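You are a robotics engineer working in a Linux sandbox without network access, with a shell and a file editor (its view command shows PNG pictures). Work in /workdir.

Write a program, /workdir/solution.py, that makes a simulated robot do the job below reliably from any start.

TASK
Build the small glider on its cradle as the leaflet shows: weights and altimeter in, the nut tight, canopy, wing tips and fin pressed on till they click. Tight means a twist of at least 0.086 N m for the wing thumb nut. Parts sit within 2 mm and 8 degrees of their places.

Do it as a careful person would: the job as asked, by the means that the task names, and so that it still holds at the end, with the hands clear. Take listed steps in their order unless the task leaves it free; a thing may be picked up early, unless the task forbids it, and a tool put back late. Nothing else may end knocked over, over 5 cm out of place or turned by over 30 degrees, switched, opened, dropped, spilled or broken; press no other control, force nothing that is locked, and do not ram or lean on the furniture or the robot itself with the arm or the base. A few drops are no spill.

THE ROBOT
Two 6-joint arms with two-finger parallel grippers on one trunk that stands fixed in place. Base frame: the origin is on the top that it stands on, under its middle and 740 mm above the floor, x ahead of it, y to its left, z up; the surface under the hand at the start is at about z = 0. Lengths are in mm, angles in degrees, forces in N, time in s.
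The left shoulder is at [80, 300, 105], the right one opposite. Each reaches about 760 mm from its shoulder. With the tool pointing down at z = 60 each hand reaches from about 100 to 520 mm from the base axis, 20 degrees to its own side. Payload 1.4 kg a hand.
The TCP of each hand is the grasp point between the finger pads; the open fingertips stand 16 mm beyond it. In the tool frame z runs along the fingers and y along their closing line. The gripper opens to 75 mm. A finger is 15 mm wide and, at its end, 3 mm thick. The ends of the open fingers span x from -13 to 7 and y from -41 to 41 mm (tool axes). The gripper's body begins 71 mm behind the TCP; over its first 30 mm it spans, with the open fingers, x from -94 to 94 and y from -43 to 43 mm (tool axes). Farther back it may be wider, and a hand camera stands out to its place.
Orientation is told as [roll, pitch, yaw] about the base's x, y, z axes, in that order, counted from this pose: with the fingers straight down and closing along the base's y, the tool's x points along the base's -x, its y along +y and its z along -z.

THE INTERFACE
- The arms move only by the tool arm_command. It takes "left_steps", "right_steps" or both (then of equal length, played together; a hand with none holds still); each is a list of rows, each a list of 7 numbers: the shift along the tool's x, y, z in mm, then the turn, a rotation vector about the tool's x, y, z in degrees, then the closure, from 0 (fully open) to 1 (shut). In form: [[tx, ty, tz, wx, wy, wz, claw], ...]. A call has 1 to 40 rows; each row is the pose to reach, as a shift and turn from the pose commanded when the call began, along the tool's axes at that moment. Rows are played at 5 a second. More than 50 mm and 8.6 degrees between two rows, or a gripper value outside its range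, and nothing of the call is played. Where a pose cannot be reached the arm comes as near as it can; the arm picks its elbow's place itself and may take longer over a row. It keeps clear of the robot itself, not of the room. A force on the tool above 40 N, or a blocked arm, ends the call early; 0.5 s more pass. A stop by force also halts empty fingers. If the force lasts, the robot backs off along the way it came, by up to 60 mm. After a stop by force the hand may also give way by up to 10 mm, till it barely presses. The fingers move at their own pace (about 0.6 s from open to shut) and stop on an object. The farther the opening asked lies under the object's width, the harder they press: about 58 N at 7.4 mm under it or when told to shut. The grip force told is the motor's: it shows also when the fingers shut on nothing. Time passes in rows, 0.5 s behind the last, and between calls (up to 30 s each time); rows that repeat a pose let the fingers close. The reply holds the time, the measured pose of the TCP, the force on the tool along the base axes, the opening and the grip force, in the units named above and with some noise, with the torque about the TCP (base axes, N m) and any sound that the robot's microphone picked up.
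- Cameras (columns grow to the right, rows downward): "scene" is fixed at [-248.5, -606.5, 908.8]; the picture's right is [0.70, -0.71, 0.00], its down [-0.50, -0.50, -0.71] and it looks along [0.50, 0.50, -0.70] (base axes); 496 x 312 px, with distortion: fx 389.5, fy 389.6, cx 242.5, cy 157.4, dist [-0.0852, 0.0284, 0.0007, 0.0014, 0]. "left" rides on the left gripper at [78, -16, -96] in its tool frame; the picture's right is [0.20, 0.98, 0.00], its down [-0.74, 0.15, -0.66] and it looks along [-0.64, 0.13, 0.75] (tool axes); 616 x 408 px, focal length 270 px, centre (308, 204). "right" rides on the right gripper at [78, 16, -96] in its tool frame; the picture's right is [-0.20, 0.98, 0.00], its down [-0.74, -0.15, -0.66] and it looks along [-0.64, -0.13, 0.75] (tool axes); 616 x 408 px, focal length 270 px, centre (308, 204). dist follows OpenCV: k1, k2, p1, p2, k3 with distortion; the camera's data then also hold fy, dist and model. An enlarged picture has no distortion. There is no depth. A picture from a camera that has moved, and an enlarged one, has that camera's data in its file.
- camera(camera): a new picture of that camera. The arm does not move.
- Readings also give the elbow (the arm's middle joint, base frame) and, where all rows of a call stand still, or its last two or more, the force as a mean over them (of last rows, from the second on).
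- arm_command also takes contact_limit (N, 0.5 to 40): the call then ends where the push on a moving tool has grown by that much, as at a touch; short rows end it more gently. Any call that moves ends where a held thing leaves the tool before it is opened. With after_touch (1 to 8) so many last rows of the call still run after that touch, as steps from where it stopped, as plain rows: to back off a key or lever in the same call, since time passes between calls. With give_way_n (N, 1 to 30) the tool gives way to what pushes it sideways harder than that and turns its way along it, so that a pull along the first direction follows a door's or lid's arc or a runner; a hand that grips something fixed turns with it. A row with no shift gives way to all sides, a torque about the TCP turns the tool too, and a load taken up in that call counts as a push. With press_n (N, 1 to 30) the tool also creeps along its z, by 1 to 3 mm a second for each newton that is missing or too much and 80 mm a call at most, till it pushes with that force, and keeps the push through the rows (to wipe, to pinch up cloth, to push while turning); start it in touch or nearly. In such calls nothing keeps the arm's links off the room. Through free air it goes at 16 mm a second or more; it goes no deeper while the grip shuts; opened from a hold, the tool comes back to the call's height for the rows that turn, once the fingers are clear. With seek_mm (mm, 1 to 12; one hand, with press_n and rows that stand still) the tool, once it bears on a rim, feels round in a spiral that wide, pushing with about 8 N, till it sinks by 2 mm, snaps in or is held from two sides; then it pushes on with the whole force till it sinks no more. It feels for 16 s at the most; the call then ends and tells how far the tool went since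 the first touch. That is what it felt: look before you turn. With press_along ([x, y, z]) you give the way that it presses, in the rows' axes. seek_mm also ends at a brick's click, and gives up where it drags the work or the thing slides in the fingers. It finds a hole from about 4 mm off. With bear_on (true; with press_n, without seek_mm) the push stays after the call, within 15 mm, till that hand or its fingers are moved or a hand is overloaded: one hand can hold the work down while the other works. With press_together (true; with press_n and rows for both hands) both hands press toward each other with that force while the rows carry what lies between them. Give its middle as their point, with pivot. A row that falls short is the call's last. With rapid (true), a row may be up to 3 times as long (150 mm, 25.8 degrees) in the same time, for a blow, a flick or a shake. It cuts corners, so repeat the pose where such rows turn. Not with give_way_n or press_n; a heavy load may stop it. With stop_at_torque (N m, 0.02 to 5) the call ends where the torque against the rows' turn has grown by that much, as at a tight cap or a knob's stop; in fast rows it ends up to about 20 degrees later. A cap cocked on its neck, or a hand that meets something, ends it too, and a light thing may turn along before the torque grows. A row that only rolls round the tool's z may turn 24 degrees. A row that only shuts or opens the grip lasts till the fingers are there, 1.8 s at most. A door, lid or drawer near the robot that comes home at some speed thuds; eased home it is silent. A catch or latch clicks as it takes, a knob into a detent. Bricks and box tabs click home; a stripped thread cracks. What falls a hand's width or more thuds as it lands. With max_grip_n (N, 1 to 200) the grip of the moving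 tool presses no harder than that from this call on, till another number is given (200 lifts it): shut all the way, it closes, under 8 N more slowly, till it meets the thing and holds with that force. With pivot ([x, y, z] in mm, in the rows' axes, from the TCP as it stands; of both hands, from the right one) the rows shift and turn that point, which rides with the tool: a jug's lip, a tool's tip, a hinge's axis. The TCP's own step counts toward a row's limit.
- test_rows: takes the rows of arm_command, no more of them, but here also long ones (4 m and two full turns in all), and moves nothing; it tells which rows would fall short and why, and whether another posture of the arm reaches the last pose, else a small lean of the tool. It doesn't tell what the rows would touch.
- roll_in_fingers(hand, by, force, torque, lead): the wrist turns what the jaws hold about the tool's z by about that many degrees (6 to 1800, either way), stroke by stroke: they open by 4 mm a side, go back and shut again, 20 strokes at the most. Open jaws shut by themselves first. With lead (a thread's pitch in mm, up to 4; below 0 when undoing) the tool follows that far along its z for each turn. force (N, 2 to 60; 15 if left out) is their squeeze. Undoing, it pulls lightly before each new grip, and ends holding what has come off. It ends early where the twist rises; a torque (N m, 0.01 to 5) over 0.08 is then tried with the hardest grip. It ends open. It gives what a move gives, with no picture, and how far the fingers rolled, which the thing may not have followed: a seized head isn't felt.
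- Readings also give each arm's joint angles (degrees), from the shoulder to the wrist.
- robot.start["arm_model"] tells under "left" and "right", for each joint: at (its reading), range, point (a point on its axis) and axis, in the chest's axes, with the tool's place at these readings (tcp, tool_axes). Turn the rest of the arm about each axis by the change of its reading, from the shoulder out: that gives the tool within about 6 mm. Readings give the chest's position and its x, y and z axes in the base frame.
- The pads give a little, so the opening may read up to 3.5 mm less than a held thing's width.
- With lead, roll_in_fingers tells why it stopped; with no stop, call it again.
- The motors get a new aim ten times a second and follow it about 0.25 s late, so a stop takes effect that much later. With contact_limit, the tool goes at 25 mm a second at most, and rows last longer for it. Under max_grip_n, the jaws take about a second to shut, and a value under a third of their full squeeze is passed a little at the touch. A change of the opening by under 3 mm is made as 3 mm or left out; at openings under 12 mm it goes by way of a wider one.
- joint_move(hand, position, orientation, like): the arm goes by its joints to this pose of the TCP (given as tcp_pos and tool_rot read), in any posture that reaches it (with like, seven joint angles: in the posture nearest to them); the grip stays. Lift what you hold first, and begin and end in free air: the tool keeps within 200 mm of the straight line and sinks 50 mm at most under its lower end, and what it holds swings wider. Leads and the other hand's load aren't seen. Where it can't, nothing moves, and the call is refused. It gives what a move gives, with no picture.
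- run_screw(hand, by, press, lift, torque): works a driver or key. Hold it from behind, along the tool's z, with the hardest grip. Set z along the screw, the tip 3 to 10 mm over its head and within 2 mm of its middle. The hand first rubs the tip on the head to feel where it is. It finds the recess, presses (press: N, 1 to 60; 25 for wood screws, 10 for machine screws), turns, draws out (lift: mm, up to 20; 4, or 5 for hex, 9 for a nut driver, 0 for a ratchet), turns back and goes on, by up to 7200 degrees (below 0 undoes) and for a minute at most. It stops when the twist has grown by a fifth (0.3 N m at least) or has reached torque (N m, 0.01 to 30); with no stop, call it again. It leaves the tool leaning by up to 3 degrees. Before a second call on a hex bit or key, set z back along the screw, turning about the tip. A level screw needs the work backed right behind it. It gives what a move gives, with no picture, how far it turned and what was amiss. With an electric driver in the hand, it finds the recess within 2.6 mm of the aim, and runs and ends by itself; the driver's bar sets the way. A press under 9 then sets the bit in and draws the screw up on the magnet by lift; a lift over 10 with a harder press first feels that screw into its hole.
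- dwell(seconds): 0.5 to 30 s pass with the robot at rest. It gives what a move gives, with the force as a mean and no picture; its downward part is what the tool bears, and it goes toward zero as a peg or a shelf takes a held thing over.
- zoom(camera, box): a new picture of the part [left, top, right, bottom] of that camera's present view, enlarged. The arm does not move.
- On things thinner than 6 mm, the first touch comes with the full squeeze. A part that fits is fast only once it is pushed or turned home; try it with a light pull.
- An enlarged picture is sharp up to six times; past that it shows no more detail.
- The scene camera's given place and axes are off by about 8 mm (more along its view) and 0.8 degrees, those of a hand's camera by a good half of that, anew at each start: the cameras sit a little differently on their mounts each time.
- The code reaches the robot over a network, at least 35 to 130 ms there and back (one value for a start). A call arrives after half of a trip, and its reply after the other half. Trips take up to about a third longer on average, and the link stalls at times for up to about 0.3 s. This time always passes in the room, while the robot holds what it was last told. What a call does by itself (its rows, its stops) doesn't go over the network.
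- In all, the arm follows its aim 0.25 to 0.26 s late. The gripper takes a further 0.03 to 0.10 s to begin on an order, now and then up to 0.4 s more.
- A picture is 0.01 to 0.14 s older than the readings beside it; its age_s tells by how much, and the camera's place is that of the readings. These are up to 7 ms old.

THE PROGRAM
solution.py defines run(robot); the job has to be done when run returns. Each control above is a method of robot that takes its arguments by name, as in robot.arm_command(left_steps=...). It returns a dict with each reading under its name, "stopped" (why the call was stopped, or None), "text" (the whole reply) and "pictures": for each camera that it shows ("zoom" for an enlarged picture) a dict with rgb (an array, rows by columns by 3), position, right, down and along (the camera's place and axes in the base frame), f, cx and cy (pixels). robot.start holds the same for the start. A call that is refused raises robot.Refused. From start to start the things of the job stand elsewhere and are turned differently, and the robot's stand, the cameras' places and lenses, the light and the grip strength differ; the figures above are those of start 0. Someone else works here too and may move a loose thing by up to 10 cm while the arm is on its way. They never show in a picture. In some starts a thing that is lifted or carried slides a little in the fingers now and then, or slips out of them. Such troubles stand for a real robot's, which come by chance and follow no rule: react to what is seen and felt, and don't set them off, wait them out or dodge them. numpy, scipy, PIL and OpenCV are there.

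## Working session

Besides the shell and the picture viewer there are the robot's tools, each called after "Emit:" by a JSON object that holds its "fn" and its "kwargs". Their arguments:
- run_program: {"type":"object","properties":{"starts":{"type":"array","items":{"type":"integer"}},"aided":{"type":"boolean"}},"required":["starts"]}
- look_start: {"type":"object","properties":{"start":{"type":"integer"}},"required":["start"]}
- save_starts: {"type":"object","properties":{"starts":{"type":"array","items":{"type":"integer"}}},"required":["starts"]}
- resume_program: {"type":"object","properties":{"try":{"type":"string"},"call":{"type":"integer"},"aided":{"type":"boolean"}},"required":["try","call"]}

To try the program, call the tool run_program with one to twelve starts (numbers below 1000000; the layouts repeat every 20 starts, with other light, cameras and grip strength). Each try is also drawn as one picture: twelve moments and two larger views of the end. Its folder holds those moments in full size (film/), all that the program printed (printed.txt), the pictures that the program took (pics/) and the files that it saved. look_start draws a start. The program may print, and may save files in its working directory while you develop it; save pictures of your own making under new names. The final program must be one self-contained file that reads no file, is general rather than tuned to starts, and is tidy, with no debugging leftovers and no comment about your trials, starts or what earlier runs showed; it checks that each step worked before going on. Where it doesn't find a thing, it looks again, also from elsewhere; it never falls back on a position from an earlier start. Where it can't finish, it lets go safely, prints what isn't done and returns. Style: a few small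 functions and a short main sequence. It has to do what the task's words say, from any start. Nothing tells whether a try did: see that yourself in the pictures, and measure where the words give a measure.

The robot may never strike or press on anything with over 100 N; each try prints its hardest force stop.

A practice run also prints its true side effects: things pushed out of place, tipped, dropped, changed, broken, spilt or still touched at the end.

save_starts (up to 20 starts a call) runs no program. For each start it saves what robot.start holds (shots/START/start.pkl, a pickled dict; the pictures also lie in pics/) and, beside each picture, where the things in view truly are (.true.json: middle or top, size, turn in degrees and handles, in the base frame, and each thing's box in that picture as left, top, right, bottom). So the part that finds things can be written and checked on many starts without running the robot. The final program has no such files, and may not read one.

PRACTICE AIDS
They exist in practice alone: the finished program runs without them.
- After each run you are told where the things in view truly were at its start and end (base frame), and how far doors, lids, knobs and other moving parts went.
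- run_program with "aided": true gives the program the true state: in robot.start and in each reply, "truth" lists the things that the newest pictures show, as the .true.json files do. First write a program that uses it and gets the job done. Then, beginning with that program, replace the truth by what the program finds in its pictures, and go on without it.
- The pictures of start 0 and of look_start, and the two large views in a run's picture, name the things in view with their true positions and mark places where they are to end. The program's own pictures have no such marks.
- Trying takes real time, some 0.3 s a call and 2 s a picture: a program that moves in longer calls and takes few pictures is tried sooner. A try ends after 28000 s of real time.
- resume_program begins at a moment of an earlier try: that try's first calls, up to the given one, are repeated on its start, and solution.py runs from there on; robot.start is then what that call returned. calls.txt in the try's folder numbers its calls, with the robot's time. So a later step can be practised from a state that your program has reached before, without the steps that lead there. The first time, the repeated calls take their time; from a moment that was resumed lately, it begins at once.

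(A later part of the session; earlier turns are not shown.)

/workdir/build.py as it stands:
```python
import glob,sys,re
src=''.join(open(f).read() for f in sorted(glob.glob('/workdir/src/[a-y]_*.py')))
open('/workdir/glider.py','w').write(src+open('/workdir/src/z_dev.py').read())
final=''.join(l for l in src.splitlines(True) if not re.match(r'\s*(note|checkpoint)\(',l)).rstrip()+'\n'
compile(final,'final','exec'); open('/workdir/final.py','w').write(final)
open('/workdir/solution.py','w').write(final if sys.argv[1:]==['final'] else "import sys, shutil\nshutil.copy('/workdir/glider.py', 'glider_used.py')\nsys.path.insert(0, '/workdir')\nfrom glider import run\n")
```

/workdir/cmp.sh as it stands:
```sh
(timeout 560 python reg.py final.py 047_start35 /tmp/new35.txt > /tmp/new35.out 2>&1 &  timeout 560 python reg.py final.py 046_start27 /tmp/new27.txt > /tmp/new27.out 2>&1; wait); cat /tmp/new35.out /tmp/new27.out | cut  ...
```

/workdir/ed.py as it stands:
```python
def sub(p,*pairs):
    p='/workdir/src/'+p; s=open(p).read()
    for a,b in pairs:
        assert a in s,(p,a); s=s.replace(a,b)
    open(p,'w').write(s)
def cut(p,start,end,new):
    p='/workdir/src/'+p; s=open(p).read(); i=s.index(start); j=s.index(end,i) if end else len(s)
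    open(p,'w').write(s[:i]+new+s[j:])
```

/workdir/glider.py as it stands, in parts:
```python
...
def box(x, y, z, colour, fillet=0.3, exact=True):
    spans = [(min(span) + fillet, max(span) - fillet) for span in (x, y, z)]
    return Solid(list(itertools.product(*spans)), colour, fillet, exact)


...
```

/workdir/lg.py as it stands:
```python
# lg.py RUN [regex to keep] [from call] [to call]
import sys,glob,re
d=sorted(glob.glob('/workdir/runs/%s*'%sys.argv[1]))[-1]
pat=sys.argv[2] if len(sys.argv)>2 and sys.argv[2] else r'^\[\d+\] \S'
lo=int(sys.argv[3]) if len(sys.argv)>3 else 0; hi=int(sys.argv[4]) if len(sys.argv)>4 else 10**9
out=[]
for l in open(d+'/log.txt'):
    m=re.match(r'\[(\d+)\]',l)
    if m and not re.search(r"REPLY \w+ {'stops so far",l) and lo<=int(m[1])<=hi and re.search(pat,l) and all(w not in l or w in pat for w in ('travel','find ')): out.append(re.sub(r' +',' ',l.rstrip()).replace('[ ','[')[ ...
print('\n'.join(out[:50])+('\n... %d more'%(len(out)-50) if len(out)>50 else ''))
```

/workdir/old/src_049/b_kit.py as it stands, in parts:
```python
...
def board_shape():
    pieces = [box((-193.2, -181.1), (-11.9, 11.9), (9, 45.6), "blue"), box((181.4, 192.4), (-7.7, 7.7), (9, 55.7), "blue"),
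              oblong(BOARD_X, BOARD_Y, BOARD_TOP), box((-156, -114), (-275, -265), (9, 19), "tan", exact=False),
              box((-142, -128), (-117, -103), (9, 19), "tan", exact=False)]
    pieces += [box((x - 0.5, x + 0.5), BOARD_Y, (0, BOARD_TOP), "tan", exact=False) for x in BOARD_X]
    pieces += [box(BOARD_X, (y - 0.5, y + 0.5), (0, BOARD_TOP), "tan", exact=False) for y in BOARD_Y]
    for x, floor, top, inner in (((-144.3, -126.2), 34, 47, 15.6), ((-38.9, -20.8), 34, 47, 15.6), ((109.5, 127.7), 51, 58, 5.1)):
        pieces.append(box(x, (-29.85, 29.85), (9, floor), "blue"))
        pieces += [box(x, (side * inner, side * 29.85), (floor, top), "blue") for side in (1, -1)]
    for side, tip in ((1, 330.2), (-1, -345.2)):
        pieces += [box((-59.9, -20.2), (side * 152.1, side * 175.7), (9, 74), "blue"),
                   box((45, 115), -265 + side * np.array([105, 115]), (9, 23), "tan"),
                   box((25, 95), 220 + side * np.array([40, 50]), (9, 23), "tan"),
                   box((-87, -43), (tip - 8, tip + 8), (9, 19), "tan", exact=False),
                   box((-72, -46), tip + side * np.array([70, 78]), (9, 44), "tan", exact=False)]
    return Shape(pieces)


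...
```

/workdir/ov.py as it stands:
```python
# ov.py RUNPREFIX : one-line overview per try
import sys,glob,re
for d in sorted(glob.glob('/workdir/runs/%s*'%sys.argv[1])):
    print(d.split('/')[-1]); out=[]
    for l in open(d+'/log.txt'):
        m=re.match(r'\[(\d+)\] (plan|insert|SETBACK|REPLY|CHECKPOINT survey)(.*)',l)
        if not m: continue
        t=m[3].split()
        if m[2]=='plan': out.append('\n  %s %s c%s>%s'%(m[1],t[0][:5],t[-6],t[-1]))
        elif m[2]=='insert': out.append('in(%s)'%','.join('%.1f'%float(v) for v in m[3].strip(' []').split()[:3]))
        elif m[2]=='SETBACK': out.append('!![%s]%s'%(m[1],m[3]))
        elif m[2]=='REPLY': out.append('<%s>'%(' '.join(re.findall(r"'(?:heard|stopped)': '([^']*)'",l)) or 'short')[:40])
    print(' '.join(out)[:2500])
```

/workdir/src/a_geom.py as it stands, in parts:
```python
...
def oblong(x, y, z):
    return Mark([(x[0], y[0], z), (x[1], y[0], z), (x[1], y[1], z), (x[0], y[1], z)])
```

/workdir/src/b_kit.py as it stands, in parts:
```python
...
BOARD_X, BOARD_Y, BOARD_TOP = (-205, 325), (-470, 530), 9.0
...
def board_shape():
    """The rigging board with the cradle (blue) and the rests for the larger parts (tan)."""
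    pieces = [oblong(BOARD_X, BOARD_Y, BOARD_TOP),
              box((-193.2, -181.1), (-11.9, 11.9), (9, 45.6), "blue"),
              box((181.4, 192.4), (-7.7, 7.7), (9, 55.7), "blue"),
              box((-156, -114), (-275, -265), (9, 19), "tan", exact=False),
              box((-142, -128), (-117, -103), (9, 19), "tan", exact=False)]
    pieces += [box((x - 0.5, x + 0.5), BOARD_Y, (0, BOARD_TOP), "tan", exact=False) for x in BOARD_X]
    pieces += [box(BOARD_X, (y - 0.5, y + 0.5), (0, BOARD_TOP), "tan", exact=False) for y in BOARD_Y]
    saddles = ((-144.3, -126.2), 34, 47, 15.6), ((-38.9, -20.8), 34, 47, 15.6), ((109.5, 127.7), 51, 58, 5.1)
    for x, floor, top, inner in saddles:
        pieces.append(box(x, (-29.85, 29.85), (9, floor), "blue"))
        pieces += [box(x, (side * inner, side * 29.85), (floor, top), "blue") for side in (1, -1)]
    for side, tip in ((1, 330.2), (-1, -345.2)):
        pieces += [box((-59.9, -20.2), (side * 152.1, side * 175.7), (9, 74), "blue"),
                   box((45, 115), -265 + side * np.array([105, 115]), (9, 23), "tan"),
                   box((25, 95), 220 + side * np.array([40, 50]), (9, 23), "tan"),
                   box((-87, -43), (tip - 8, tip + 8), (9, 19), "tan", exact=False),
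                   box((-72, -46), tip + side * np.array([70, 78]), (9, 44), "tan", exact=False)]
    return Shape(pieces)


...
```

```bash
cd /workdir; cat > e.py <<'EOF'
from ed import *
sub('b_kit.py',('''    pieces = [oblong(BOARD_X, BOARD_Y, BOARD_TOP),
              box((-193.2, -181.1), (-11.9, 11.9), (9, 45.6), "blue"),
              box((181.4, 192.4), (-7.7, 7.7), (9, 55.7), "blue"),
''','''    pieces = [box((-193.2, -181.1), (-11.9, 11.9), (9, 45.6), "blue"),
              box((181.4, 192.4), (-7.7, 7.7), (9, 55.7), "blue"),
              oblong(BOARD_X, BOARD_Y, BOARD_TOP),
'''))
EOF
python e.py; python build.py; bash cmp.sh
```

```text
89 s
100 s
0
0
```

Emit:
{"fn": "run_program", "kwargs": {"starts": [101,105,106,113,114,117]}}

```text
start 101: the program ran to its end; ended at 1267 s after 831 calls; force stops 0; side effects: none; picture: runs/049_start101/film.png
truly, at the start (base frame, mm): altimeter middle [359.0, 30.0, 22.0], turned -78.0 degrees; yellow wing middle [493.0, -365.0, 29.0], turned -90.0 degrees; black wing washer middle [278.0, -210.0, 22.0], turned -90.0 degrees; tailplane middle [473.0, 120.0, 25.0], turned -90.0 degrees; teal canopy middle [359.0, 130.0, 20.0], turned 0.0 degrees; wing thumb nut middle [424.0, -289.0, 16.0], turned 114.0 degrees; green wing tip middle [348.0, 272.0, 38.0], turned -90.0 degrees; red wing tip middle [348.0, -487.0, 38.0], turned -90.0 degrees; white fuselage middle [413.0, -100.0, 65.0], turned -90.0 degrees; small glider leaflet middle [639.0, 215.0, 142.0], turned -90.0 degrees; glider rigging board middle [473.0, -70.0, 37.0], turned -90.0 degrees; red terry cloth middle [327.0, -697.0, 20.0], its own corners [[317.0, -671.0, 3.0], [431.0, -672.0, 3.0], [440.0, -700.0, 3.0],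 [245.0, -630.0, 3.0]], 26% lying open; orange t-shirt middle [572.0, -690.0, 35.0], its own corners (two of the hem, then the upper outer ends) [[491.0, -685.0, 2.0], [567.0, -667.0, 1.0], [588.0, -788.0, 1.0], [511.0, -617.0, 3.0]], the middle of its top edge [664.0, -743.0, 2.0], 17% lying open
truly, at the end (base frame, mm): yellow wing middle [373.0, -100.0, 80.0], turned -90.0 degrees; black wing washer middle [379.0, -100.0, 84.0], turned -45.0 degrees; tailplane middle [569.0, -100.0, 63.0], turned -90.0 degrees; teal canopy middle [300.0, -100.0, 63.0], turned -90.0 degrees; wing thumb nut middle [379.0, -100.0, 93.0], turned 176.0 degrees; green wing tip middle [373.0, 109.0, 97.0], turned -90.0 degrees; red wing tip middle [373.0, -310.0, 97.0], turned -90.0 degrees; orange fin middle [571.0, -100.0, 98.0], turned -90.0 degrees; white fuselage middle [413.0, -100.0, 65.0], turned -90.0 degrees; red terry cloth middle [327.0, -697.0, 20.0], its own corners [[317.0, -671.0, 3.0], [431.0, -672.0, 3.0], [440.0, -700.0, 3.0], [245.0, -630.0, 3.0]], 26% lying open; glider rigging board middle [473.0, -70.0, 37.0], turned -90.0 degrees; small glider leaflet middle [639.0, 215.0, 142.0], turned -90.0 degrees
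altimeter: the fingers met something
The glider is built.
real 1638 s, cpu 58 s

start 105: the program ran to its end; ended at 1669 s after 1153 calls; force stops 0; side effects: none; picture: runs/049_start105/film.png
truly, at the start (base frame, mm): altimeter middle [396.0, 64.0, 22.0], turned 160.0 degrees; yellow wing middle [493.0, -265.0, 29.0], turned -90.0 degrees; black wing washer middle [278.0, -110.0, 22.0], turned -90.0 degrees; tailplane middle [473.0, 220.0, 25.0], turned -90.0 degrees; teal canopy middle [273.0, 189.0, 20.0], turned 98.0 degrees; wing thumb nut middle [543.0, 43.0, 16.0], turned 171.0 degrees; green wing tip middle [348.0, 372.0, 38.0], turned -90.0 degrees; red wing tip middle [348.0, -387.0, 38.0], turned -90.0 degrees; orange fin middle [281.0, -270.0, 53.0], turned -90.0 degrees; small glider leaflet middle [639.0, 315.0, 142.0], turned -90.0 degrees; glider rigging board middle [473.0, 30.0, 37.0], turned -90.0 degrees; white fuselage middle [413.0, 0.0, 65.0], turned -90.0 degrees; red terry cloth middle [327.0, -597.0, 20.0], its own corners [[317.0, -571.0, 3.0], [431.0, -572.0, 3.0], [440.0, -600.0, 3.0], [245.0, -530.0, 3.0]], 26% lying open; orange t-shirt middle [572.0, -590.0, 35.0], its own corners (two of the hem, then the upper outer ends) [[491.0, -585.0, 2.0], [567.0, -567.0, 1.0], [588.0, -688.0, 1.0], [511.0, -517.0, 3.0]], the middle of its top edge [664.0, -643.0, 2.0], 17% lying open
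truly, at the end (base frame, mm): yellow wing middle [374.0, -1.0, 80.0], turned -90.0 degrees; black wing washer middle [380.0, -1.0, 84.0], turned -29.0 degrees; tailplane middle [569.0, -1.0, 63.0], turned -90.0 degrees; teal canopy middle [301.0, 0.0, 63.0], turned -90.0 degrees; wing thumb nut middle [380.0, 0.0, 93.0], turned 105.0 degrees; green wing tip middle [375.0, 209.0, 97.0], turned -90.0 degrees; red wing tip middle [373.0, -211.0, 97.0], turned -90.0 degrees; orange fin middle [571.0, 0.0, 98.0], turned -90.0 degrees; red terry cloth middle [327.0, -597.0, 20.0], its own corners [[317.0, -571.0, 3.0], [431.0, -572.0, 3.0], [440.0, -600.0, 3.0], [245.0, -530.0, 3.0]], 26% lying open; small glider leaflet middle [639.0, 315.0, 142.0], turned -90.0 degrees; white fuselage middle [414.0, 0.0, 65.0], turned -90.0 degrees; orange t-shirt middle [572.0, -590.0, 35.0], its own corners (two of the hem, then the upper outer ends) [[491.0, -585.0, 2.0], [567.0, -567.0, 1.0], [588.0, -688.0, 1.0], [511.0, -517.0, 3.0]], the middle of its top edge [664.0, -643.0, 2.0], 17% lying open; glider rigging board middle [473.0, 30.0, 37.0], turned -90.0 degrees; grey sock middle [261.0, -770.0, 29.0], its own corners (two of the hem, then the upper outer ends) [[235.0, -806.0, 5.0], [290.0, -754.0, 9.0], [248.0, -735.0, 10.0], [293.0, -729.0, 10.0]], the middle of its top edge [259.0, -809.0, 35.0], 21% lying open
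nut: it does not go in
The glider is built.
real 2162 s, cpu 82 s

start 106: the program ran to its end; ended at 1193 s after 786 calls; force stops 0; side effects: none; picture: runs/049_start106/film.png
truly, at the start (base frame, mm): brass nose weight middle [143.0, 218.0, 6.0], turned -90.0 degrees; altimeter middle [317.0, 83.0, 22.0], turned 116.0 degrees; yellow wing middle [443.0, -315.0, 29.0], turned -90.0 degrees; black wing washer middle [228.0, -160.0, 22.0], turned -90.0 degrees; tailplane middle [423.0, 170.0, 25.0], turned -90.0 degrees; teal canopy middle [278.0, 188.0, 20.0], turned 78.0 degrees; wing thumb nut middle [380.0, -332.0, 16.0], turned 148.0 degrees; green wing tip middle [298.0, 322.0, 38.0], turned -90.0 degrees; red wing tip middle [298.0, -437.0, 38.0], turned -90.0 degrees; orange fin middle [231.0, -320.0, 53.0], turned -90.0 degrees; small glider leaflet middle [589.0, 265.0, 142.0], turned -90.0 degrees; white fuselage middle [363.0, -50.0, 65.0], turned -90.0 degrees; glider rigging board middle [423.0, -20.0, 37.0], turned -90.0 degrees; orange t-shirt middle [522.0, -640.0, 35.0], its own corners (two of the hem, then the upper outer ends) [[441.0, -635.0, 2.0], [517.0, -617.0, 1.0], [538.0, -738.0, 1.0], [461.0, -567.0, 3.0]], the middle of its top edge [614.0, -693.0, 2.0], 17% lying open; red terry cloth middle [277.0, -647.0, 20.0], its own corners [[267.0, -621.0, 3.0], [381.0, -622.0, 3.0], [390.0, -650.0, 3.0], [195.0, -580.0, 3.0]], 26% lying open
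truly, at the end (base frame, mm): yellow wing middle [324.0, -51.0, 80.0], turned -90.0 degrees; black wing washer middle [329.0, -51.0, 84.0], turned 150.0 degrees; tailplane middle [519.0, -50.0, 63.0], turned -90.0 degrees; teal canopy middle [251.0, -50.0, 63.0], turned -90.0 degrees; wing thumb nut middle [330.0, -50.0, 93.0], turned 25.0 degrees; green wing tip middle [323.0, 159.0, 97.0], turned -90.0 degrees; red wing tip middle [324.0, -260.0, 97.0], turned -90.0 degrees; orange fin middle [521.0, -50.0, 98.0], turned -90.0 degrees; white fuselage middle [364.0, -50.0, 65.0], turned -90.0 degrees; red terry cloth middle [277.0, -647.0, 20.0], its own corners [[267.0, -621.0, 3.0], [381.0, -622.0, 3.0], [390.0, -650.0, 3.0], [195.0, -580.0, 3.0]], 26% lying open; small glider leaflet middle [589.0, 265.0, 142.0], turned -90.0 degrees; glider rigging board middle [423.0, -20.0, 37.0], turned -90.0 degrees; orange t-shirt middle [522.0, -640.0, 35.0], its own corners (two of the hem, then the upper outer ends) [[441.0, -635.0, 2.0], [517.0, -617.0, 1.0], [538.0, -738.0, 1.0], [461.0, -567.0, 3.0]], the middle of its top edge [614.0, -693.0, 2.0], 17% lying open
The glider is built.
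real 1587 s, cpu 109 s

start 113: the program ran to its end; ended at 1287 s after 857 calls; force stops 0; side effects: none; picture: runs/049_start113/film.png
truly, at the start (base frame, mm): brass nose weight middle [146.0, 132.0, 13.0], turned -149.0 degrees; brass nose weight middle [147.0, 177.0, 13.0], turned -118.0 degrees; altimeter middle [265.0, 18.0, 22.0], turned 61.0 degrees; yellow wing middle [443.0, -365.0, 29.0], turned -90.0 degrees; black wing washer middle [228.0, -210.0, 22.0], turned -90.0 degrees; tailplane middle [423.0, 120.0, 25.0], turned -90.0 degrees; teal canopy middle [220.0, 176.0, 20.0], turned -15.0 degrees; wing thumb nut middle [320.0, -182.0, 16.0], turned 7.0 degrees; green wing tip middle [298.0, 272.0, 38.0], turned -90.0 degrees; red wing tip middle [298.0, -487.0, 38.0], turned -90.0 degrees; orange fin middle [231.0, -370.0, 53.0], turned -90.0 degrees; small glider leaflet middle [589.0, 215.0, 142.0], turned -90.0 degrees; white fuselage middle [363.0, -100.0, 65.0], turned -90.0 degrees; glider rigging board middle [423.0, -70.0, 37.0], turned -90.0 degrees; orange t-shirt middle [522.0, -690.0, 35.0], its own corners (two of the hem, then the upper outer ends) [[441.0, -685.0, 2.0], [517.0, -667.0, 1.0], [538.0, -788.0, 1.0], [461.0, -617.0, 3.0]], the middle of its top edge [614.0, -743.0, 2.0], 17% lying open; red terry cloth middle [277.0, -697.0, 20.0], its own corners [[267.0, -671.0, 3.0], [381.0, -672.0, 3.0], [390.0, -700.0, 3.0], [195.0, -630.0, 3.0]], 26% lying open
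truly, at the end (base frame, mm): yellow wing middle [323.0, -100.0, 80.0], turned -90.0 degrees; black wing washer middle [329.0, -100.0, 84.0], turned -47.0 degrees; tailplane middle [519.0, -100.0, 63.0], turned -90.0 degrees; teal canopy middle [251.0, -100.0, 63.0], turned -90.0 degrees; wing thumb nut middle [330.0, -100.0, 93.0], turned -74.0 degrees; green wing tip middle [323.0, 110.0, 97.0], turned -90.0 degrees; red wing tip middle [324.0, -310.0, 97.0], turned -90.0 degrees; orange fin middle [521.0, -100.0, 98.0], turned -90.0 degrees; white fuselage middle [364.0, -100.0, 65.0], turned -90.0 degrees; small glider leaflet middle [589.0, 215.0, 142.0], turned -90.0 degrees; glider rigging board middle [423.0, -70.0, 37.0], turned -90.0 degrees; red terry cloth middle [277.0, -697.0, 20.0], its own corners [[267.0, -671.0, 3.0], [381.0, -672.0, 3.0], [390.0, -700.0, 3.0], [195.0, -630.0, 3.0]], 26% lying open
The glider is built.
real 1668 s, cpu 61 s

start 114: the program ran to its end; ended at 1191 s after 758 calls; force stops 0; side effects: none; picture: runs/049_start114/film.png
truly, at the start (base frame, mm): brass nose weight middle [138.0, 64.0, 6.0], turned -90.0 degrees; brass nose weight middle [204.0, -63.0, 22.0], turned 105.0 degrees; altimeter middle [335.0, 27.0, 22.0], turned 82.0 degrees; yellow wing middle [443.0, -365.0, 29.0], turned -90.0 degrees; black wing washer middle [228.0, -210.0, 22.0], turned -90.0 degrees; tailplane middle [423.0, 120.0, 25.0], turned -90.0 degrees; teal canopy middle [217.0, 113.0, 20.0], turned -107.0 degrees; wing thumb nut middle [527.0, -368.0, 16.0], turned 126.0 degrees; green wing tip middle [298.0, 272.0, 38.0], turned -90.0 degrees; red wing tip middle [298.0, -487.0, 38.0], turned -90.0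 degrees; orange fin middle [231.0, -370.0, 53.0], turned -90.0 degrees; small glider leaflet middle [589.0, 215.0, 142.0], turned -90.0 degrees; white fuselage middle [363.0, -100.0, 65.0], turned -90.0 degrees; glider rigging board middle [423.0, -70.0, 37.0], turned -90.0 degrees; orange t-shirt middle [522.0, -690.0, 35.0], its own corners (two of the hem, then the upper outer ends) [[441.0, -685.0, 2.0], [517.0, -667.0, 1.0], [538.0, -788.0, 1.0], [461.0, -617.0, 3.0]], the middle of its top edge [614.0, -743.0, 2.0], 17% lying open; red terry cloth middle [277.0, -697.0, 20.0], its own corners [[267.0, -671.0, 3.0], [381.0, -672.0, 3.0], [390.0, -700.0, 3.0], [195.0, -630.0, 3.0]], 26% lying open
truly, at the end (base frame, mm): yellow wing middle [323.0, -101.0, 80.0], turned -90.0 degrees; black wing washer middle [329.0, -101.0, 84.0], turned 165.0 degrees; tailplane middle [519.0, -100.0, 63.0], turned -90.0 degrees; teal canopy middle [251.0, -100.0, 63.0], turned -90.0 degrees; wing thumb nut middle [330.0, -100.0, 93.0], turned 144.0 degrees; green wing tip middle [324.0, 109.0, 97.0], turned -90.0 degrees; red wing tip middle [323.0, -310.0, 97.0], turned -90.0 degrees; orange fin middle [521.0, -100.0, 98.0], turned -90.0 degrees; white fuselage middle [364.0, -100.0, 65.0], turned -90.0 degrees; small glider leaflet middle [589.0, 215.0, 142.0], turned -90.0 degrees; glider rigging board middle [423.0, -70.0, 37.0], turned -90.0 degrees; red terry cloth middle [277.0, -697.0, 20.0], its own corners [[267.0, -671.0, 3.0], [381.0, -672.0, 3.0], [390.0, -700.0, 3.0], [195.0, -630.0, 3.0]], 26% lying open
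The glider is built.
real 1549 s, cpu 63 s

start 117: the program ran to its end; ended at 1315 s after 903 calls; force stops 0; side effects: none; picture: runs/049_start117/film.png
truly, at the start (base frame, mm): altimeter middle [390.0, 96.0, 22.0], turned 92.0 degrees; yellow wing middle [493.0, -265.0, 29.0], turned -90.0 degrees; black wing washer middle [278.0, -110.0, 22.0], turned -90.0 degrees; tailplane middle [473.0, 220.0, 25.0], turned -90.0 degrees; teal canopy middle [328.0, 180.0, 20.0], turned -9.0 degrees; wing thumb nut middle [381.0, -77.0, 16.0], turned 149.0 degrees; green wing tip middle [348.0, 372.0, 38.0], turned -90.0 degrees; red wing tip middle [348.0, -387.0, 38.0], turned -90.0 degrees; orange fin middle [281.0, -270.0, 53.0], turned -90.0 degrees; small glider leaflet middle [639.0, 315.0, 142.0], turned -90.0 degrees; glider rigging board middle [473.0, 30.0, 37.0], turned -90.0 degrees; white fuselage middle [413.0, 0.0, 65.0], turned -90.0 degrees; red terry cloth middle [327.0, -597.0, 20.0], its own corners [[317.0, -571.0, 3.0], [431.0, -572.0, 3.0], [440.0, -600.0, 3.0], [245.0, -530.0, 3.0]], 26% lying open; orange t-shirt middle [572.0, -590.0, 35.0], its own corners (two of the hem, then the upper outer ends) [[491.0, -585.0, 2.0], [567.0, -567.0, 1.0], [588.0, -688.0, 1.0], [511.0, -517.0, 3.0]], the middle of its top edge [664.0, -643.0, 2.0], 17% lying open
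truly, at the end (base frame, mm): yellow wing middle [374.0, 0.0, 80.0], turned -90.0 degrees; black wing washer middle [379.0, 0.0, 84.0], turned -91.0 degrees; tailplane middle [569.0, 0.0, 63.0], turned -90.0 degrees; teal canopy middle [300.0, 0.0, 63.0], turned -90.0 degrees; wing thumb nut middle [379.0, 0.0, 93.0], turned 99.0 degrees; green wing tip middle [372.0, 210.0, 97.0], turned -90.0 degrees; red wing tip middle [375.0, -209.0, 97.0], turned -90.0 degrees; orange fin middle [571.0, 0.0, 98.0], turned -90.0 degrees; red terry cloth middle [327.0, -597.0, 20.0], its own corners [[317.0, -571.0, 3.0], [431.0, -572.0, 3.0], [440.0, -600.0, 3.0], [245.0, -530.0, 3.0]], 26% lying open; small glider leaflet middle [639.0, 315.0, 142.0], turned -90.0 degrees; white fuselage middle [413.0, 0.0, 65.0], turned -90.0 degrees; orange t-shirt middle [572.0, -590.0, 35.0], its own corners (two of the hem, then the upper outer ends) [[491.0, -585.0, 2.0], [567.0, -567.0, 1.0], [588.0, -688.0, 1.0], [511.0, -517.0, 3.0]], the middle of its top edge [664.0, -643.0, 2.0], 17% lying open; glider rigging board middle [473.0, 30.0, 37.0], turned -90.0 degrees; grey sock middle [261.0, -770.0, 29.0], its own corners (two of the hem, then the upper outer ends) [[235.0, -806.0, 5.0], [290.0, -754.0, 9.0], [248.0, -735.0, 10.0], [293.0, -729.0, 10.0]], the middle of its top edge [259.0, -809.0, 35.0], 21% lying open
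The glider is built.
real 1699 s, cpu 64 s
```

```bash
cd /workdir; python ov.py 049 | cut -c1-260
```

```text
049_start101

  45 front c0.3>0 in(-1.2,0.2,5.0) 
  94 rear c0.3>0 in(-1.1,0.1,4.7) 
  149 altim c3.4>0 !![163] altimeter the fingers met something 
  179 altim c5.9>0 in(-0.3,-0.5,3.0) 
  216 canop c2.9>0 in(0.7,-0.3,1.3) <snap> 
  285 nut c5.8>1 
  314 wing c0.7>0 in(0.2,0.1,1.2) 
  360 washe c2.8>0 in(0.0,-0.3,1.7) 
  405 nut c0.6>0 in(-0.3,-0.1,5.1) 
  579 green c0.7>0 in(-0.1,-0.4,1.9) <snap> 
  630 red c0.4>0 in(0.0,0.1,1.7) <snap> 
  686 tailp c5.7>0 in(0.1,0.2,2.8) 
  760 fin c3.5>0 in(1.4,-0.2,1.4) <snap>
049_start105

  54 front c0.4>0 in(-0.9,0.2,5.3) 
  91 rear c1.8>0 in(-0.1,-0.3,4.2) 
  133 altim c0.6>0 in(0.5,0.4,5.7) 
  177 canop c4.3>3 
  211 canop c0.2>0 in(-2.8,-1.4,6.7) in(-0.8,-0.1,1.7) <snap> 
  310 wing c2.5>0 in(0.4,-0.1,0.1) 
  358 washe c3.3>0 in(0.8,-0.5,0.9) 
  410 nut c15.9>0 in(1.1,-1.1,8.9) in(1.0,-0.1,8.8) in(1.7,0.7,8.9) in(1.2,-1.0,8.9) in(2.8,-0.1,8.8) in(1.0,-0.3,8.9) !![638] nut it does not go in 
  659 nut c1.1>0 in(0.1,0.5,4.8) 
  865 green c0.5>0 in(0.0,-0.6,2.2) <snap> 
  919 red c0.5>0 in(0.0,0.0,1.9) <snap> 
  980 tailp c17.3>14 
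  1012 tailp c10.5>0 in(-0.1,-0.1,0.7) 
  1076 fin c6.4>0 in(0.9,0.2,1.9) <snap>
049_start106

  55 front c0.3>0 in(-0.3,0.1,5.6) 
  91 rear c25.4>13 
  122 rear c9.6>0 in(0.6,0.5,4.8) 
  176 altim c3.2>0 in(-1.7,-1.0,3.2) 
  226 canop c0.4>0 in(-0.5,-0.6,2.4) <snap> 
  279 wing c0.7>0 in(0.2,0.2,1.6) 
  327 washe c2.8>0 in(-0.3,-0.1,2.5) 
  363 nut c0.6>0 in(-0.5,0.5,4.7) 
  529 green c0.5>0 in(-0.1,-0.0,1.8) <snap> 
  572 red c0.4>0 in(0.0,0.3,2.3) <snap> 
  626 tailp c4.0>0 in(0.0,0.5,4.2) 
  682 fin c8.1>1 
  713 fin c1.4>0 in(1.3,0.2,1.1) <snap>
049_start113

  44 front c0.3>0 in(0.2,0.5,4.5) 
  85 rear c0.5>0 in(0.5,0.0,3.9) 
  131 altim c0.6>0 in(0.6,-0.3,5.0) 
  171 canop c0.2>0 in(0.4,1.2,6.0) in(0.8,-0.2,5.8) in(1.7,1.7,2.7) <snap> 
  320 nut c5.9>1 
  352 wing c0.7>0 in(-0.2,-0.1,2.0) 
  397 washe c2.8>0 in(0.3,0.6,1.5) 
  447 nut c0.6>0 in(-0.3,0.4,4.6) 
  600 green c0.5>0 in(0.2,-0.2,1.9) <snap> 
  654 red c0.4>0 in(-0.2,0.2,1.9) <snap> 
  708 tailp c3.3>0 in(0.5,0.6,4.7) 
  768 fin c6.1>1 
  800 fin c1.0>0 in(0.9,0.1,1.5) <snap>
049_start114

  48 front c10.1>0 in(-0.4,0.6,6.0) 
  92 rear c0.4>0 in(-0.2,0.5,5.1) 
  137 altim c6.0>0 in(0.2,-0.1,5.5) 
  186 canop c0.0>0 in(-0.0,-0.1,1.6) <snap> 
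  241 wing c0.7>0 in(0.2,0.3,-0.0) 
  287 washe c2.8>0 in(0.6,-0.3,1.4) 
  330 nut c0.6>0 in(-0.1,0.5,4.9) 
  499 green c0.5>0 in(-0.2,0.1,1.7) <snap> 
  539 red c0.4>0 in(-0.0,0.1,1.8) <snap> 
  595 tailp c2.7>0 in(0.4,0.1,3.6) 
  656 fin c6.2>1 
  688 fin c0.9>0 in(0.8,-0.6,0.8) <snap>
049_start117

  47 front c0.4>0 in(-0.1,-0.1,4.0) 
  90 rear c0.4>0 in(-0.0,0.4,3.7) 
  134 altim c0.6>0 in(0.2,0.1,5.4) 
  182 canop c5.1>0 in(-2.8,-0.2,5.1) in(-0.3,0.3,1.1) <snap> 
  269 nut c6.4>1 
  299 wing c1.5>0 in(0.3,0.4,1.2) 
  351 washe c3.3>0 in(0.2,-0.1,1.2) 
  398 nut c1.1>0 in(-0.2,0.1,4.4) 
  616 green c0.5>0 in(-0.1,-0.5,2.1) <snap> 
  678 red c0.5>0 in(-0.1,0.1,2.4) <snap> 
  739 tailp c16.8>14 
  772 tailp c10.5>0 in(-0.2,0.7,-0.3) 
  834 fin c5.0>0 in(0.2,-0.2,1.9) <snap>
```

View /workdir/runs/049_start105/film.png

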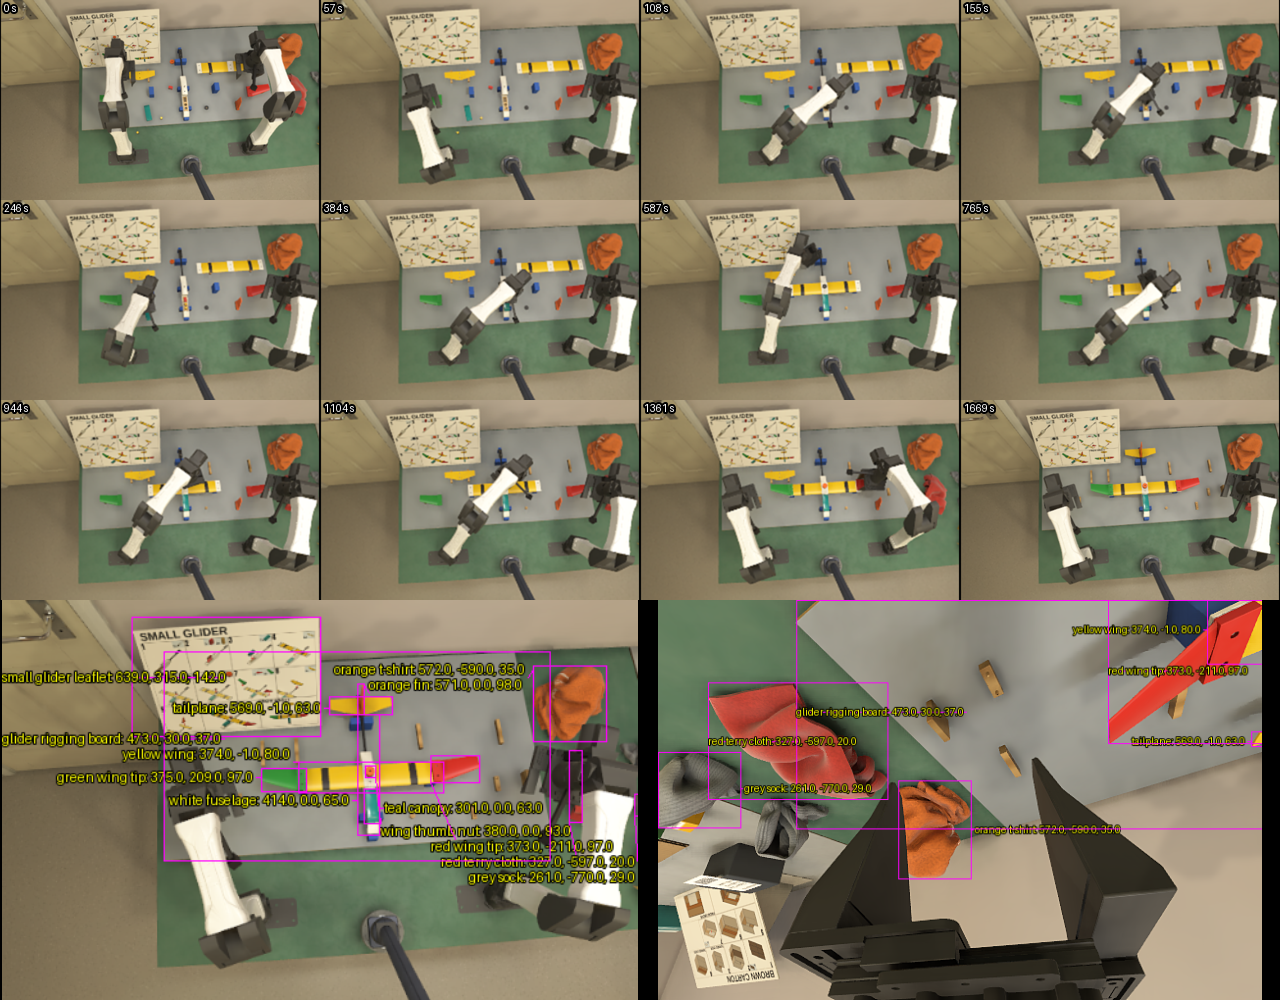

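```bash
cd /workdir; python lg.py 049_start105 'look|plan|grip|gap|seat|insert|second|SETB' 405 700
```

```text
[410] look #82 l trust 0.92 [-0.5 -0.1 0.3 -0.1 0. -0. ]
[410] seated [0.24 -0.33 -0.4 -0.11 -0.05 0.12] False
[410] plan nut 15.9 12.8 2.6 0.5 0.1 0
[414] look #83 l trust 0.92 [-0.5 -1.2 1. -0.3 0.2 -0.4]
[420] look #84 l trust 0.94 [1. 1.8 -0.5 0.1 0. 0. ]
[431] gap 22.8 24
[434] look #85 l trust 0.90 [0.4 0.5 0.2 -0.2 -0.2 0.1]
[434] grip [-1.46 -0.28 -0.65 0.22 0.55 -0.03] True -1.5
[435] seat [(np.float64(0.5), 0)]
[440] look #86 l trust 0.92 [2.1 -0.1 -0.2 0.3 0.1 0.2] nut:0.98/127 grip [0. 0. 0. -0.1 -0.1 -0. ]
[448] look #87 l trust 0.91 [-0.5 -0.5 0.2 -0. -0. -0.1] nut:0.97/156 grip [-0. -0.1 -0. 0. 0.1 -0. ]
[452] look #88 l trust 0.90 [-0.4 -0.5 0.4 -0.1 -0.1 -0. ] nut:0.96/155 grip [-0. 0. 0. -0. -0.1 0. ]
[460] look #89 l trust 0.90 [0.6 0.9 -0. 0.1 -0. 0.2] nut:0.98/153 grip [-0. 0. -0. -0. 0.2 0. ]
[475] look #90 l trust 0.90 [0.7 -0. 1.8 0. -0.5 -0.1] nut:0.96/151 grip [-0. -0. -0. -0. 0.2 0. ]
[475] insert [1.05 -1.1 8.94 -0.08 -0.68 -0.26]
[480] look #91 l trust 0.91 [-1.1 -0.3 -1.8 -0.1 0.5 -0. ] nut:0.98/120 grip [0.1 0. 0. -0.1 -0.5 0.1]
[484] look #92 r trust 0.77 [0.7 0.3 -0.1 0. 0. -0.2] wing:0.63/553 tailp:0.35/76
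[484] second opinion 2.0 9 [0.99 1. 0.96 0.83] #93
[488] look #94 l trust 0.91 [0. -0.1 0.4 -0.1 -0. -0. ] nut:0.98/119 grip [0. -0. 0. 0. 0. -0.]
[495] look #95 l trust 0.90 [0.1 -0. -0.4 0. -0. 0. ] nut:0.96/152 grip [-0.1 -0. -0. 0.1 0.3 -0.1]
[499] look #96 l trust 0.90 [-0.4 -0.8 0.2 -0.1 -0. -0.1] nut:0.95/157 grip [0. -0. 0. 0. -0.2 -0. ]
[507] look #97 l trust 0.90 [-0.1 0.1 -0. 0. 0. 0. ] nut:0.96/156 grip [-0. 0. -0. -0. 0.1 0. ]
[521] look #98 l trust 0.90 [1.4 0.5 2.2 -0. -0.6 0.2] nut:0.95/152 grip [0. 0. 0. 0. 0. 0.]
[521] insert [1.03 -0.09 8.81 -0.01 -0.76 -0.13]
[526] look #99 l trust 0.92 [-0.8 0.1 -1.7 0. 0.6 -0. ] nut:0.99/119 grip [0. 0. 0. -0. -0.3 0. ]
[530] look #100 l trust 0.90 [-0.6 -0.5 -1.5 0.2 0.1 0. ] nut:0.96/152 grip [-0.1 0. -0.1 0.1 0.4 -0.1]
[535] look #101 l trust 0.90 [-0.2 -0.2 -0.1 -0.1 -0. -0.1] nut:0.96/154 grip [-0. -0. 0. -0. -0.1 0. ]
[548] look #102 l trust 0.90 [0.9 0.2 1.8 0. -0.5 -0. ] nut:0.96/147 grip [-0. 0. -0. 0. 0.2 -0. ]
[548] insert [1.73 0.74 8.88 -0.26 -0.44 -0.11]
[553] look #103 l trust 0.92 [-1.6 -0.7 -1.5 -0. 0.4 -0.1] nut:0.99/119 grip [0. 0. 0. -0.1 -0.4 0.1]
[560] look #104 l trust 0.90 [0.3 0.4 0. -0. -0. -0. ] nut:0.98/152 grip [-0. -0. -0. 0. 0.3 -0. ]
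[565] look #105 l trust 0.90 [0.1 -0.2 -0.2 0. -0. 0. ] nut:0.96/153 grip [-0. -0. 0. -0. -0.1 0. ]
[578] look #106 l trust 0.90 [0.9 0.7 1.8 0.2 -0.4 0.2] nut:0.94/151 grip [-0. -0. -0. 0. 0.3 -0. ]
[578] insert [1.23 -0.97 8.89 0.18 -0.65 -0.16]
[583] look #107 l trust 0.92 [-0.9 -0.6 -1.8 -0.1 0.5 -0.1] nut:1.00/119 grip [0. 0. 0. -0.1 -0.6 0.1]
[587] look #108 l trust 0.89 [-0.1 -0. -0.1 0. -0. -0.1] nut:0.96/149 grip [-0. -0. -0. 0. 0.4 -0. ]
[593] look #109 l trust 0.91 [0.2 0.1 0. -0. -0. 0. ] nut:0.97/150 grip [-0. 0. -0. -0. -0. 0.]
[605] look #110 l trust 0.90 [0.4 0.2 1.2 0.1 -0.3 0. ] nut:0.95/150 grip [-0. -0. -0. 0. 0. -0.]
[605] insert [2.77 -0.05 8.83 0.24 -0.82 -0.01]
[610] look #111 l trust 0.92 [-0.2 0.2 -1. -0.1 0.3 -0.1] nut:0.98/118 grip [0.1 0. 0.1 -0.1 -0.3 0.1]
[617] look #112 l trust 0.90 [0. -0.1 -0. -0. 0. 0. ] nut:0.97/154 grip [-0.1 -0. -0. 0.1 0.3 -0.1]
[623] look #113 l trust 0.90 [0.2 0.2 -0.1 0. 0.1 0.1] nut:0.98/153 grip [-0. -0. 0. -0. -0.1 0. ]
[636] look #114 l trust 0.90 [1.2 0.3 2. 0.2 -0.6 0.1] nut:0.94/149 grip [0. 0. -0. 0. 0.2 -0. ]
[636] insert [1.03 -0.3 8.89 0.18 -0.76 -0.11]
[638] SETBACK nut it does not go in
[646] look #115 l trust 0.84 [-0.5 0.2 -1.2 0.4 -0.1 0. ] wing:0.70/125 nut:1.00/38 grip [-0.1 0. -0.1 -0.1 -0.4 0.1]
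[659] look #116 l trust 0.92 [-0.1 0.2 0.1 -0. -0. 0. ]
[659] plan nut 1.1 0.7 0.4 0.1 0.1 0
[663] look #117 l trust 0.94 [0.7 0.7 -0.2 -0.1 0.1 0.1]
[667] look #118 l trust 0.94 [-0. 0.1 -0. 0. -0.1 0.1]
... 9 more
```

```bash
cd /workdir; python lg.py 049_start101 '.' 149 200
```

```text
[149] look #37 r trust 0.96 [0.2 0.3 -0.4 0.1 0. 0. ]
[149] CHECKPOINT p1_1
[149] seated [-0.21 -0.18 0.9 0.38 -0.63 0.52] False
[149] CHECKPOINT p1_2
[149] plan altimeter 3.4 1.0 1.0 1.3 0.4 0
[155] look #38 l trust 0.92 [0.8 1.8 -0.9 0.4 -0.7 0.4]
[155] hover 0 [1.54 -4.88 -0.06 -4.64 -2.51 -1.36] above 24.4 lead [0. 0. 0. 0. 0. 0.]
[156] hover 1 [-0.49 -0. -0.03 -0.19 -0.03 -0.07] above 3.8 lead [-0.01 0.19 0.11 -0.11 0.03 0.01]
[159] look #39 l trust 0.91 [-0.9 -0.9 -0.3 0.1 -0. -0.2] altim:0.66/126
[159] hover 0 [0.11 -0.07 -0.03 -1.07 -0.56 0.03] above 10.1 lead [-0.01 0. 0.11 -0.11 0.03 0.01]
[160] hover 1 [-0.21 0.32 -0.02 -0.11 -0.08 0.23] above 3.1 lead [-0.03 0.2 0.15 -0.14 0.01 -0.1 ]
[160] dip above 16.5 [-1.4 2.4 -16.5 2.1 1.3 0.2] [-0.8 0.8 -0.1] [-0.04 0.5 0.22 -0.19 -0.02 -0.27]
[161] dip above 12.5 [-3.6 2.5 -12.5 1.3 1.9 0.1] [-1.6 2.3 3.4] [0.01 1.39 0.21 0.46 0.92 -0.26]
[162] dip above 11.7 [-5.5 1.9 -11.7 0.5 2.5 0. ] [-2.3 1.9 5.7] [0.09 2.31 0.45 0.48 1.97 -0.29]
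[163] dip above 10.7 [-8.4 2.4 -10.7 -0.6 3.5 -0.1] [-2.6 2.5 8.1] [0.22 2.75 1. 0.52 3.35 -0.25]
[163] SETBACK altimeter the fingers met something
[174] look #40 l trust 0.80 [-0.1 0.6 0.7 -0.1 -0.2 0.3] altim:0.30/237
[178] look #42 l trust 0.91 [-1.4 -1.2 -0.7 0. 0.2 -0.3]
[179] plan altimeter 5.9 1.6 3.2 1.1 0.4 0
[183] look #44 l trust 0.92 [1.1 2.9 0.4 0.5 -0.7 0.6]
[183] hover 0 [2.12 -3.28 -0.06 -4.4 -3.17 5.96] above 26.0 lead [0. 0. 0. 0. 0. 0.]
[184] hover 1 [-0.34 0.77 -0.02 -0.1 -0.37 0.24] above 4.3 lead [-0.04 0.19 0.19 -0.13 -0.13 -0.13]
[185] hover 2 [0.08 -1.78 -0.02 -0.05 0.18 -0.1 ] above -1.5 lead [-0.07 0.19 -0.01 -0.02 -0.06 -0.14]
[188] look #45 l trust 0.83 [-0.5 -0.8 -0.5 0. -0. -0.1] altim:0.64/247
[188] hover 0 [1.34 -1.68 -0.02 -0.82 -0.33 1.56] above 4.1 lead [-0.07 0. -0.01 -0.02 -0.06 -0.14]
[189] hover 1 [-0.06 0.82 -0.02 0.18 0.05 0.16] above -0.1 lead [-0.05 0. -0.05 0.11 -0.1 -0.2 ]
[189] dip above 13.8 [-1.2 2.5 -13.8 1.8 1.3 0.2] [-0.1 -0.6 -0.2] [-0.04 0.1 -0.11 0.29 -0.16 -0.29]
[190] dip above 5.2 [0.1 0.5 -5.2 0.7 0.5 0.1] [-0.5 0.9 1. ] [-0.04 0.8 -0.2 0.08 -0.11 -0.16]
[191] dip above 1.6 [0.8 1.4 -1.6 0.4 0.2 0.2] [-1.4 2.3 0.6] [0.12 0.83 -0.16 0.2 -0.14 -0.18]
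[192] dip above -0.1 [0.6 0.7 0.1 0.2 0.1 0.1] [-0.4 1. 0.2] [0.05 0.9 -0.22 0.25 -0.09 -0.13]
[193] gap 10.7 12
[196] look #46 l trust 0.86 [-0. -0.3 0.5 -0.1 0. -0.2]
[196] grip [-0.61 0.06 0.52 -0.31 -0.07 -0.33] True -0.0
[197] CHECKPOINT p2_1
[197] seat [(np.float64(0.6), 0)]
```

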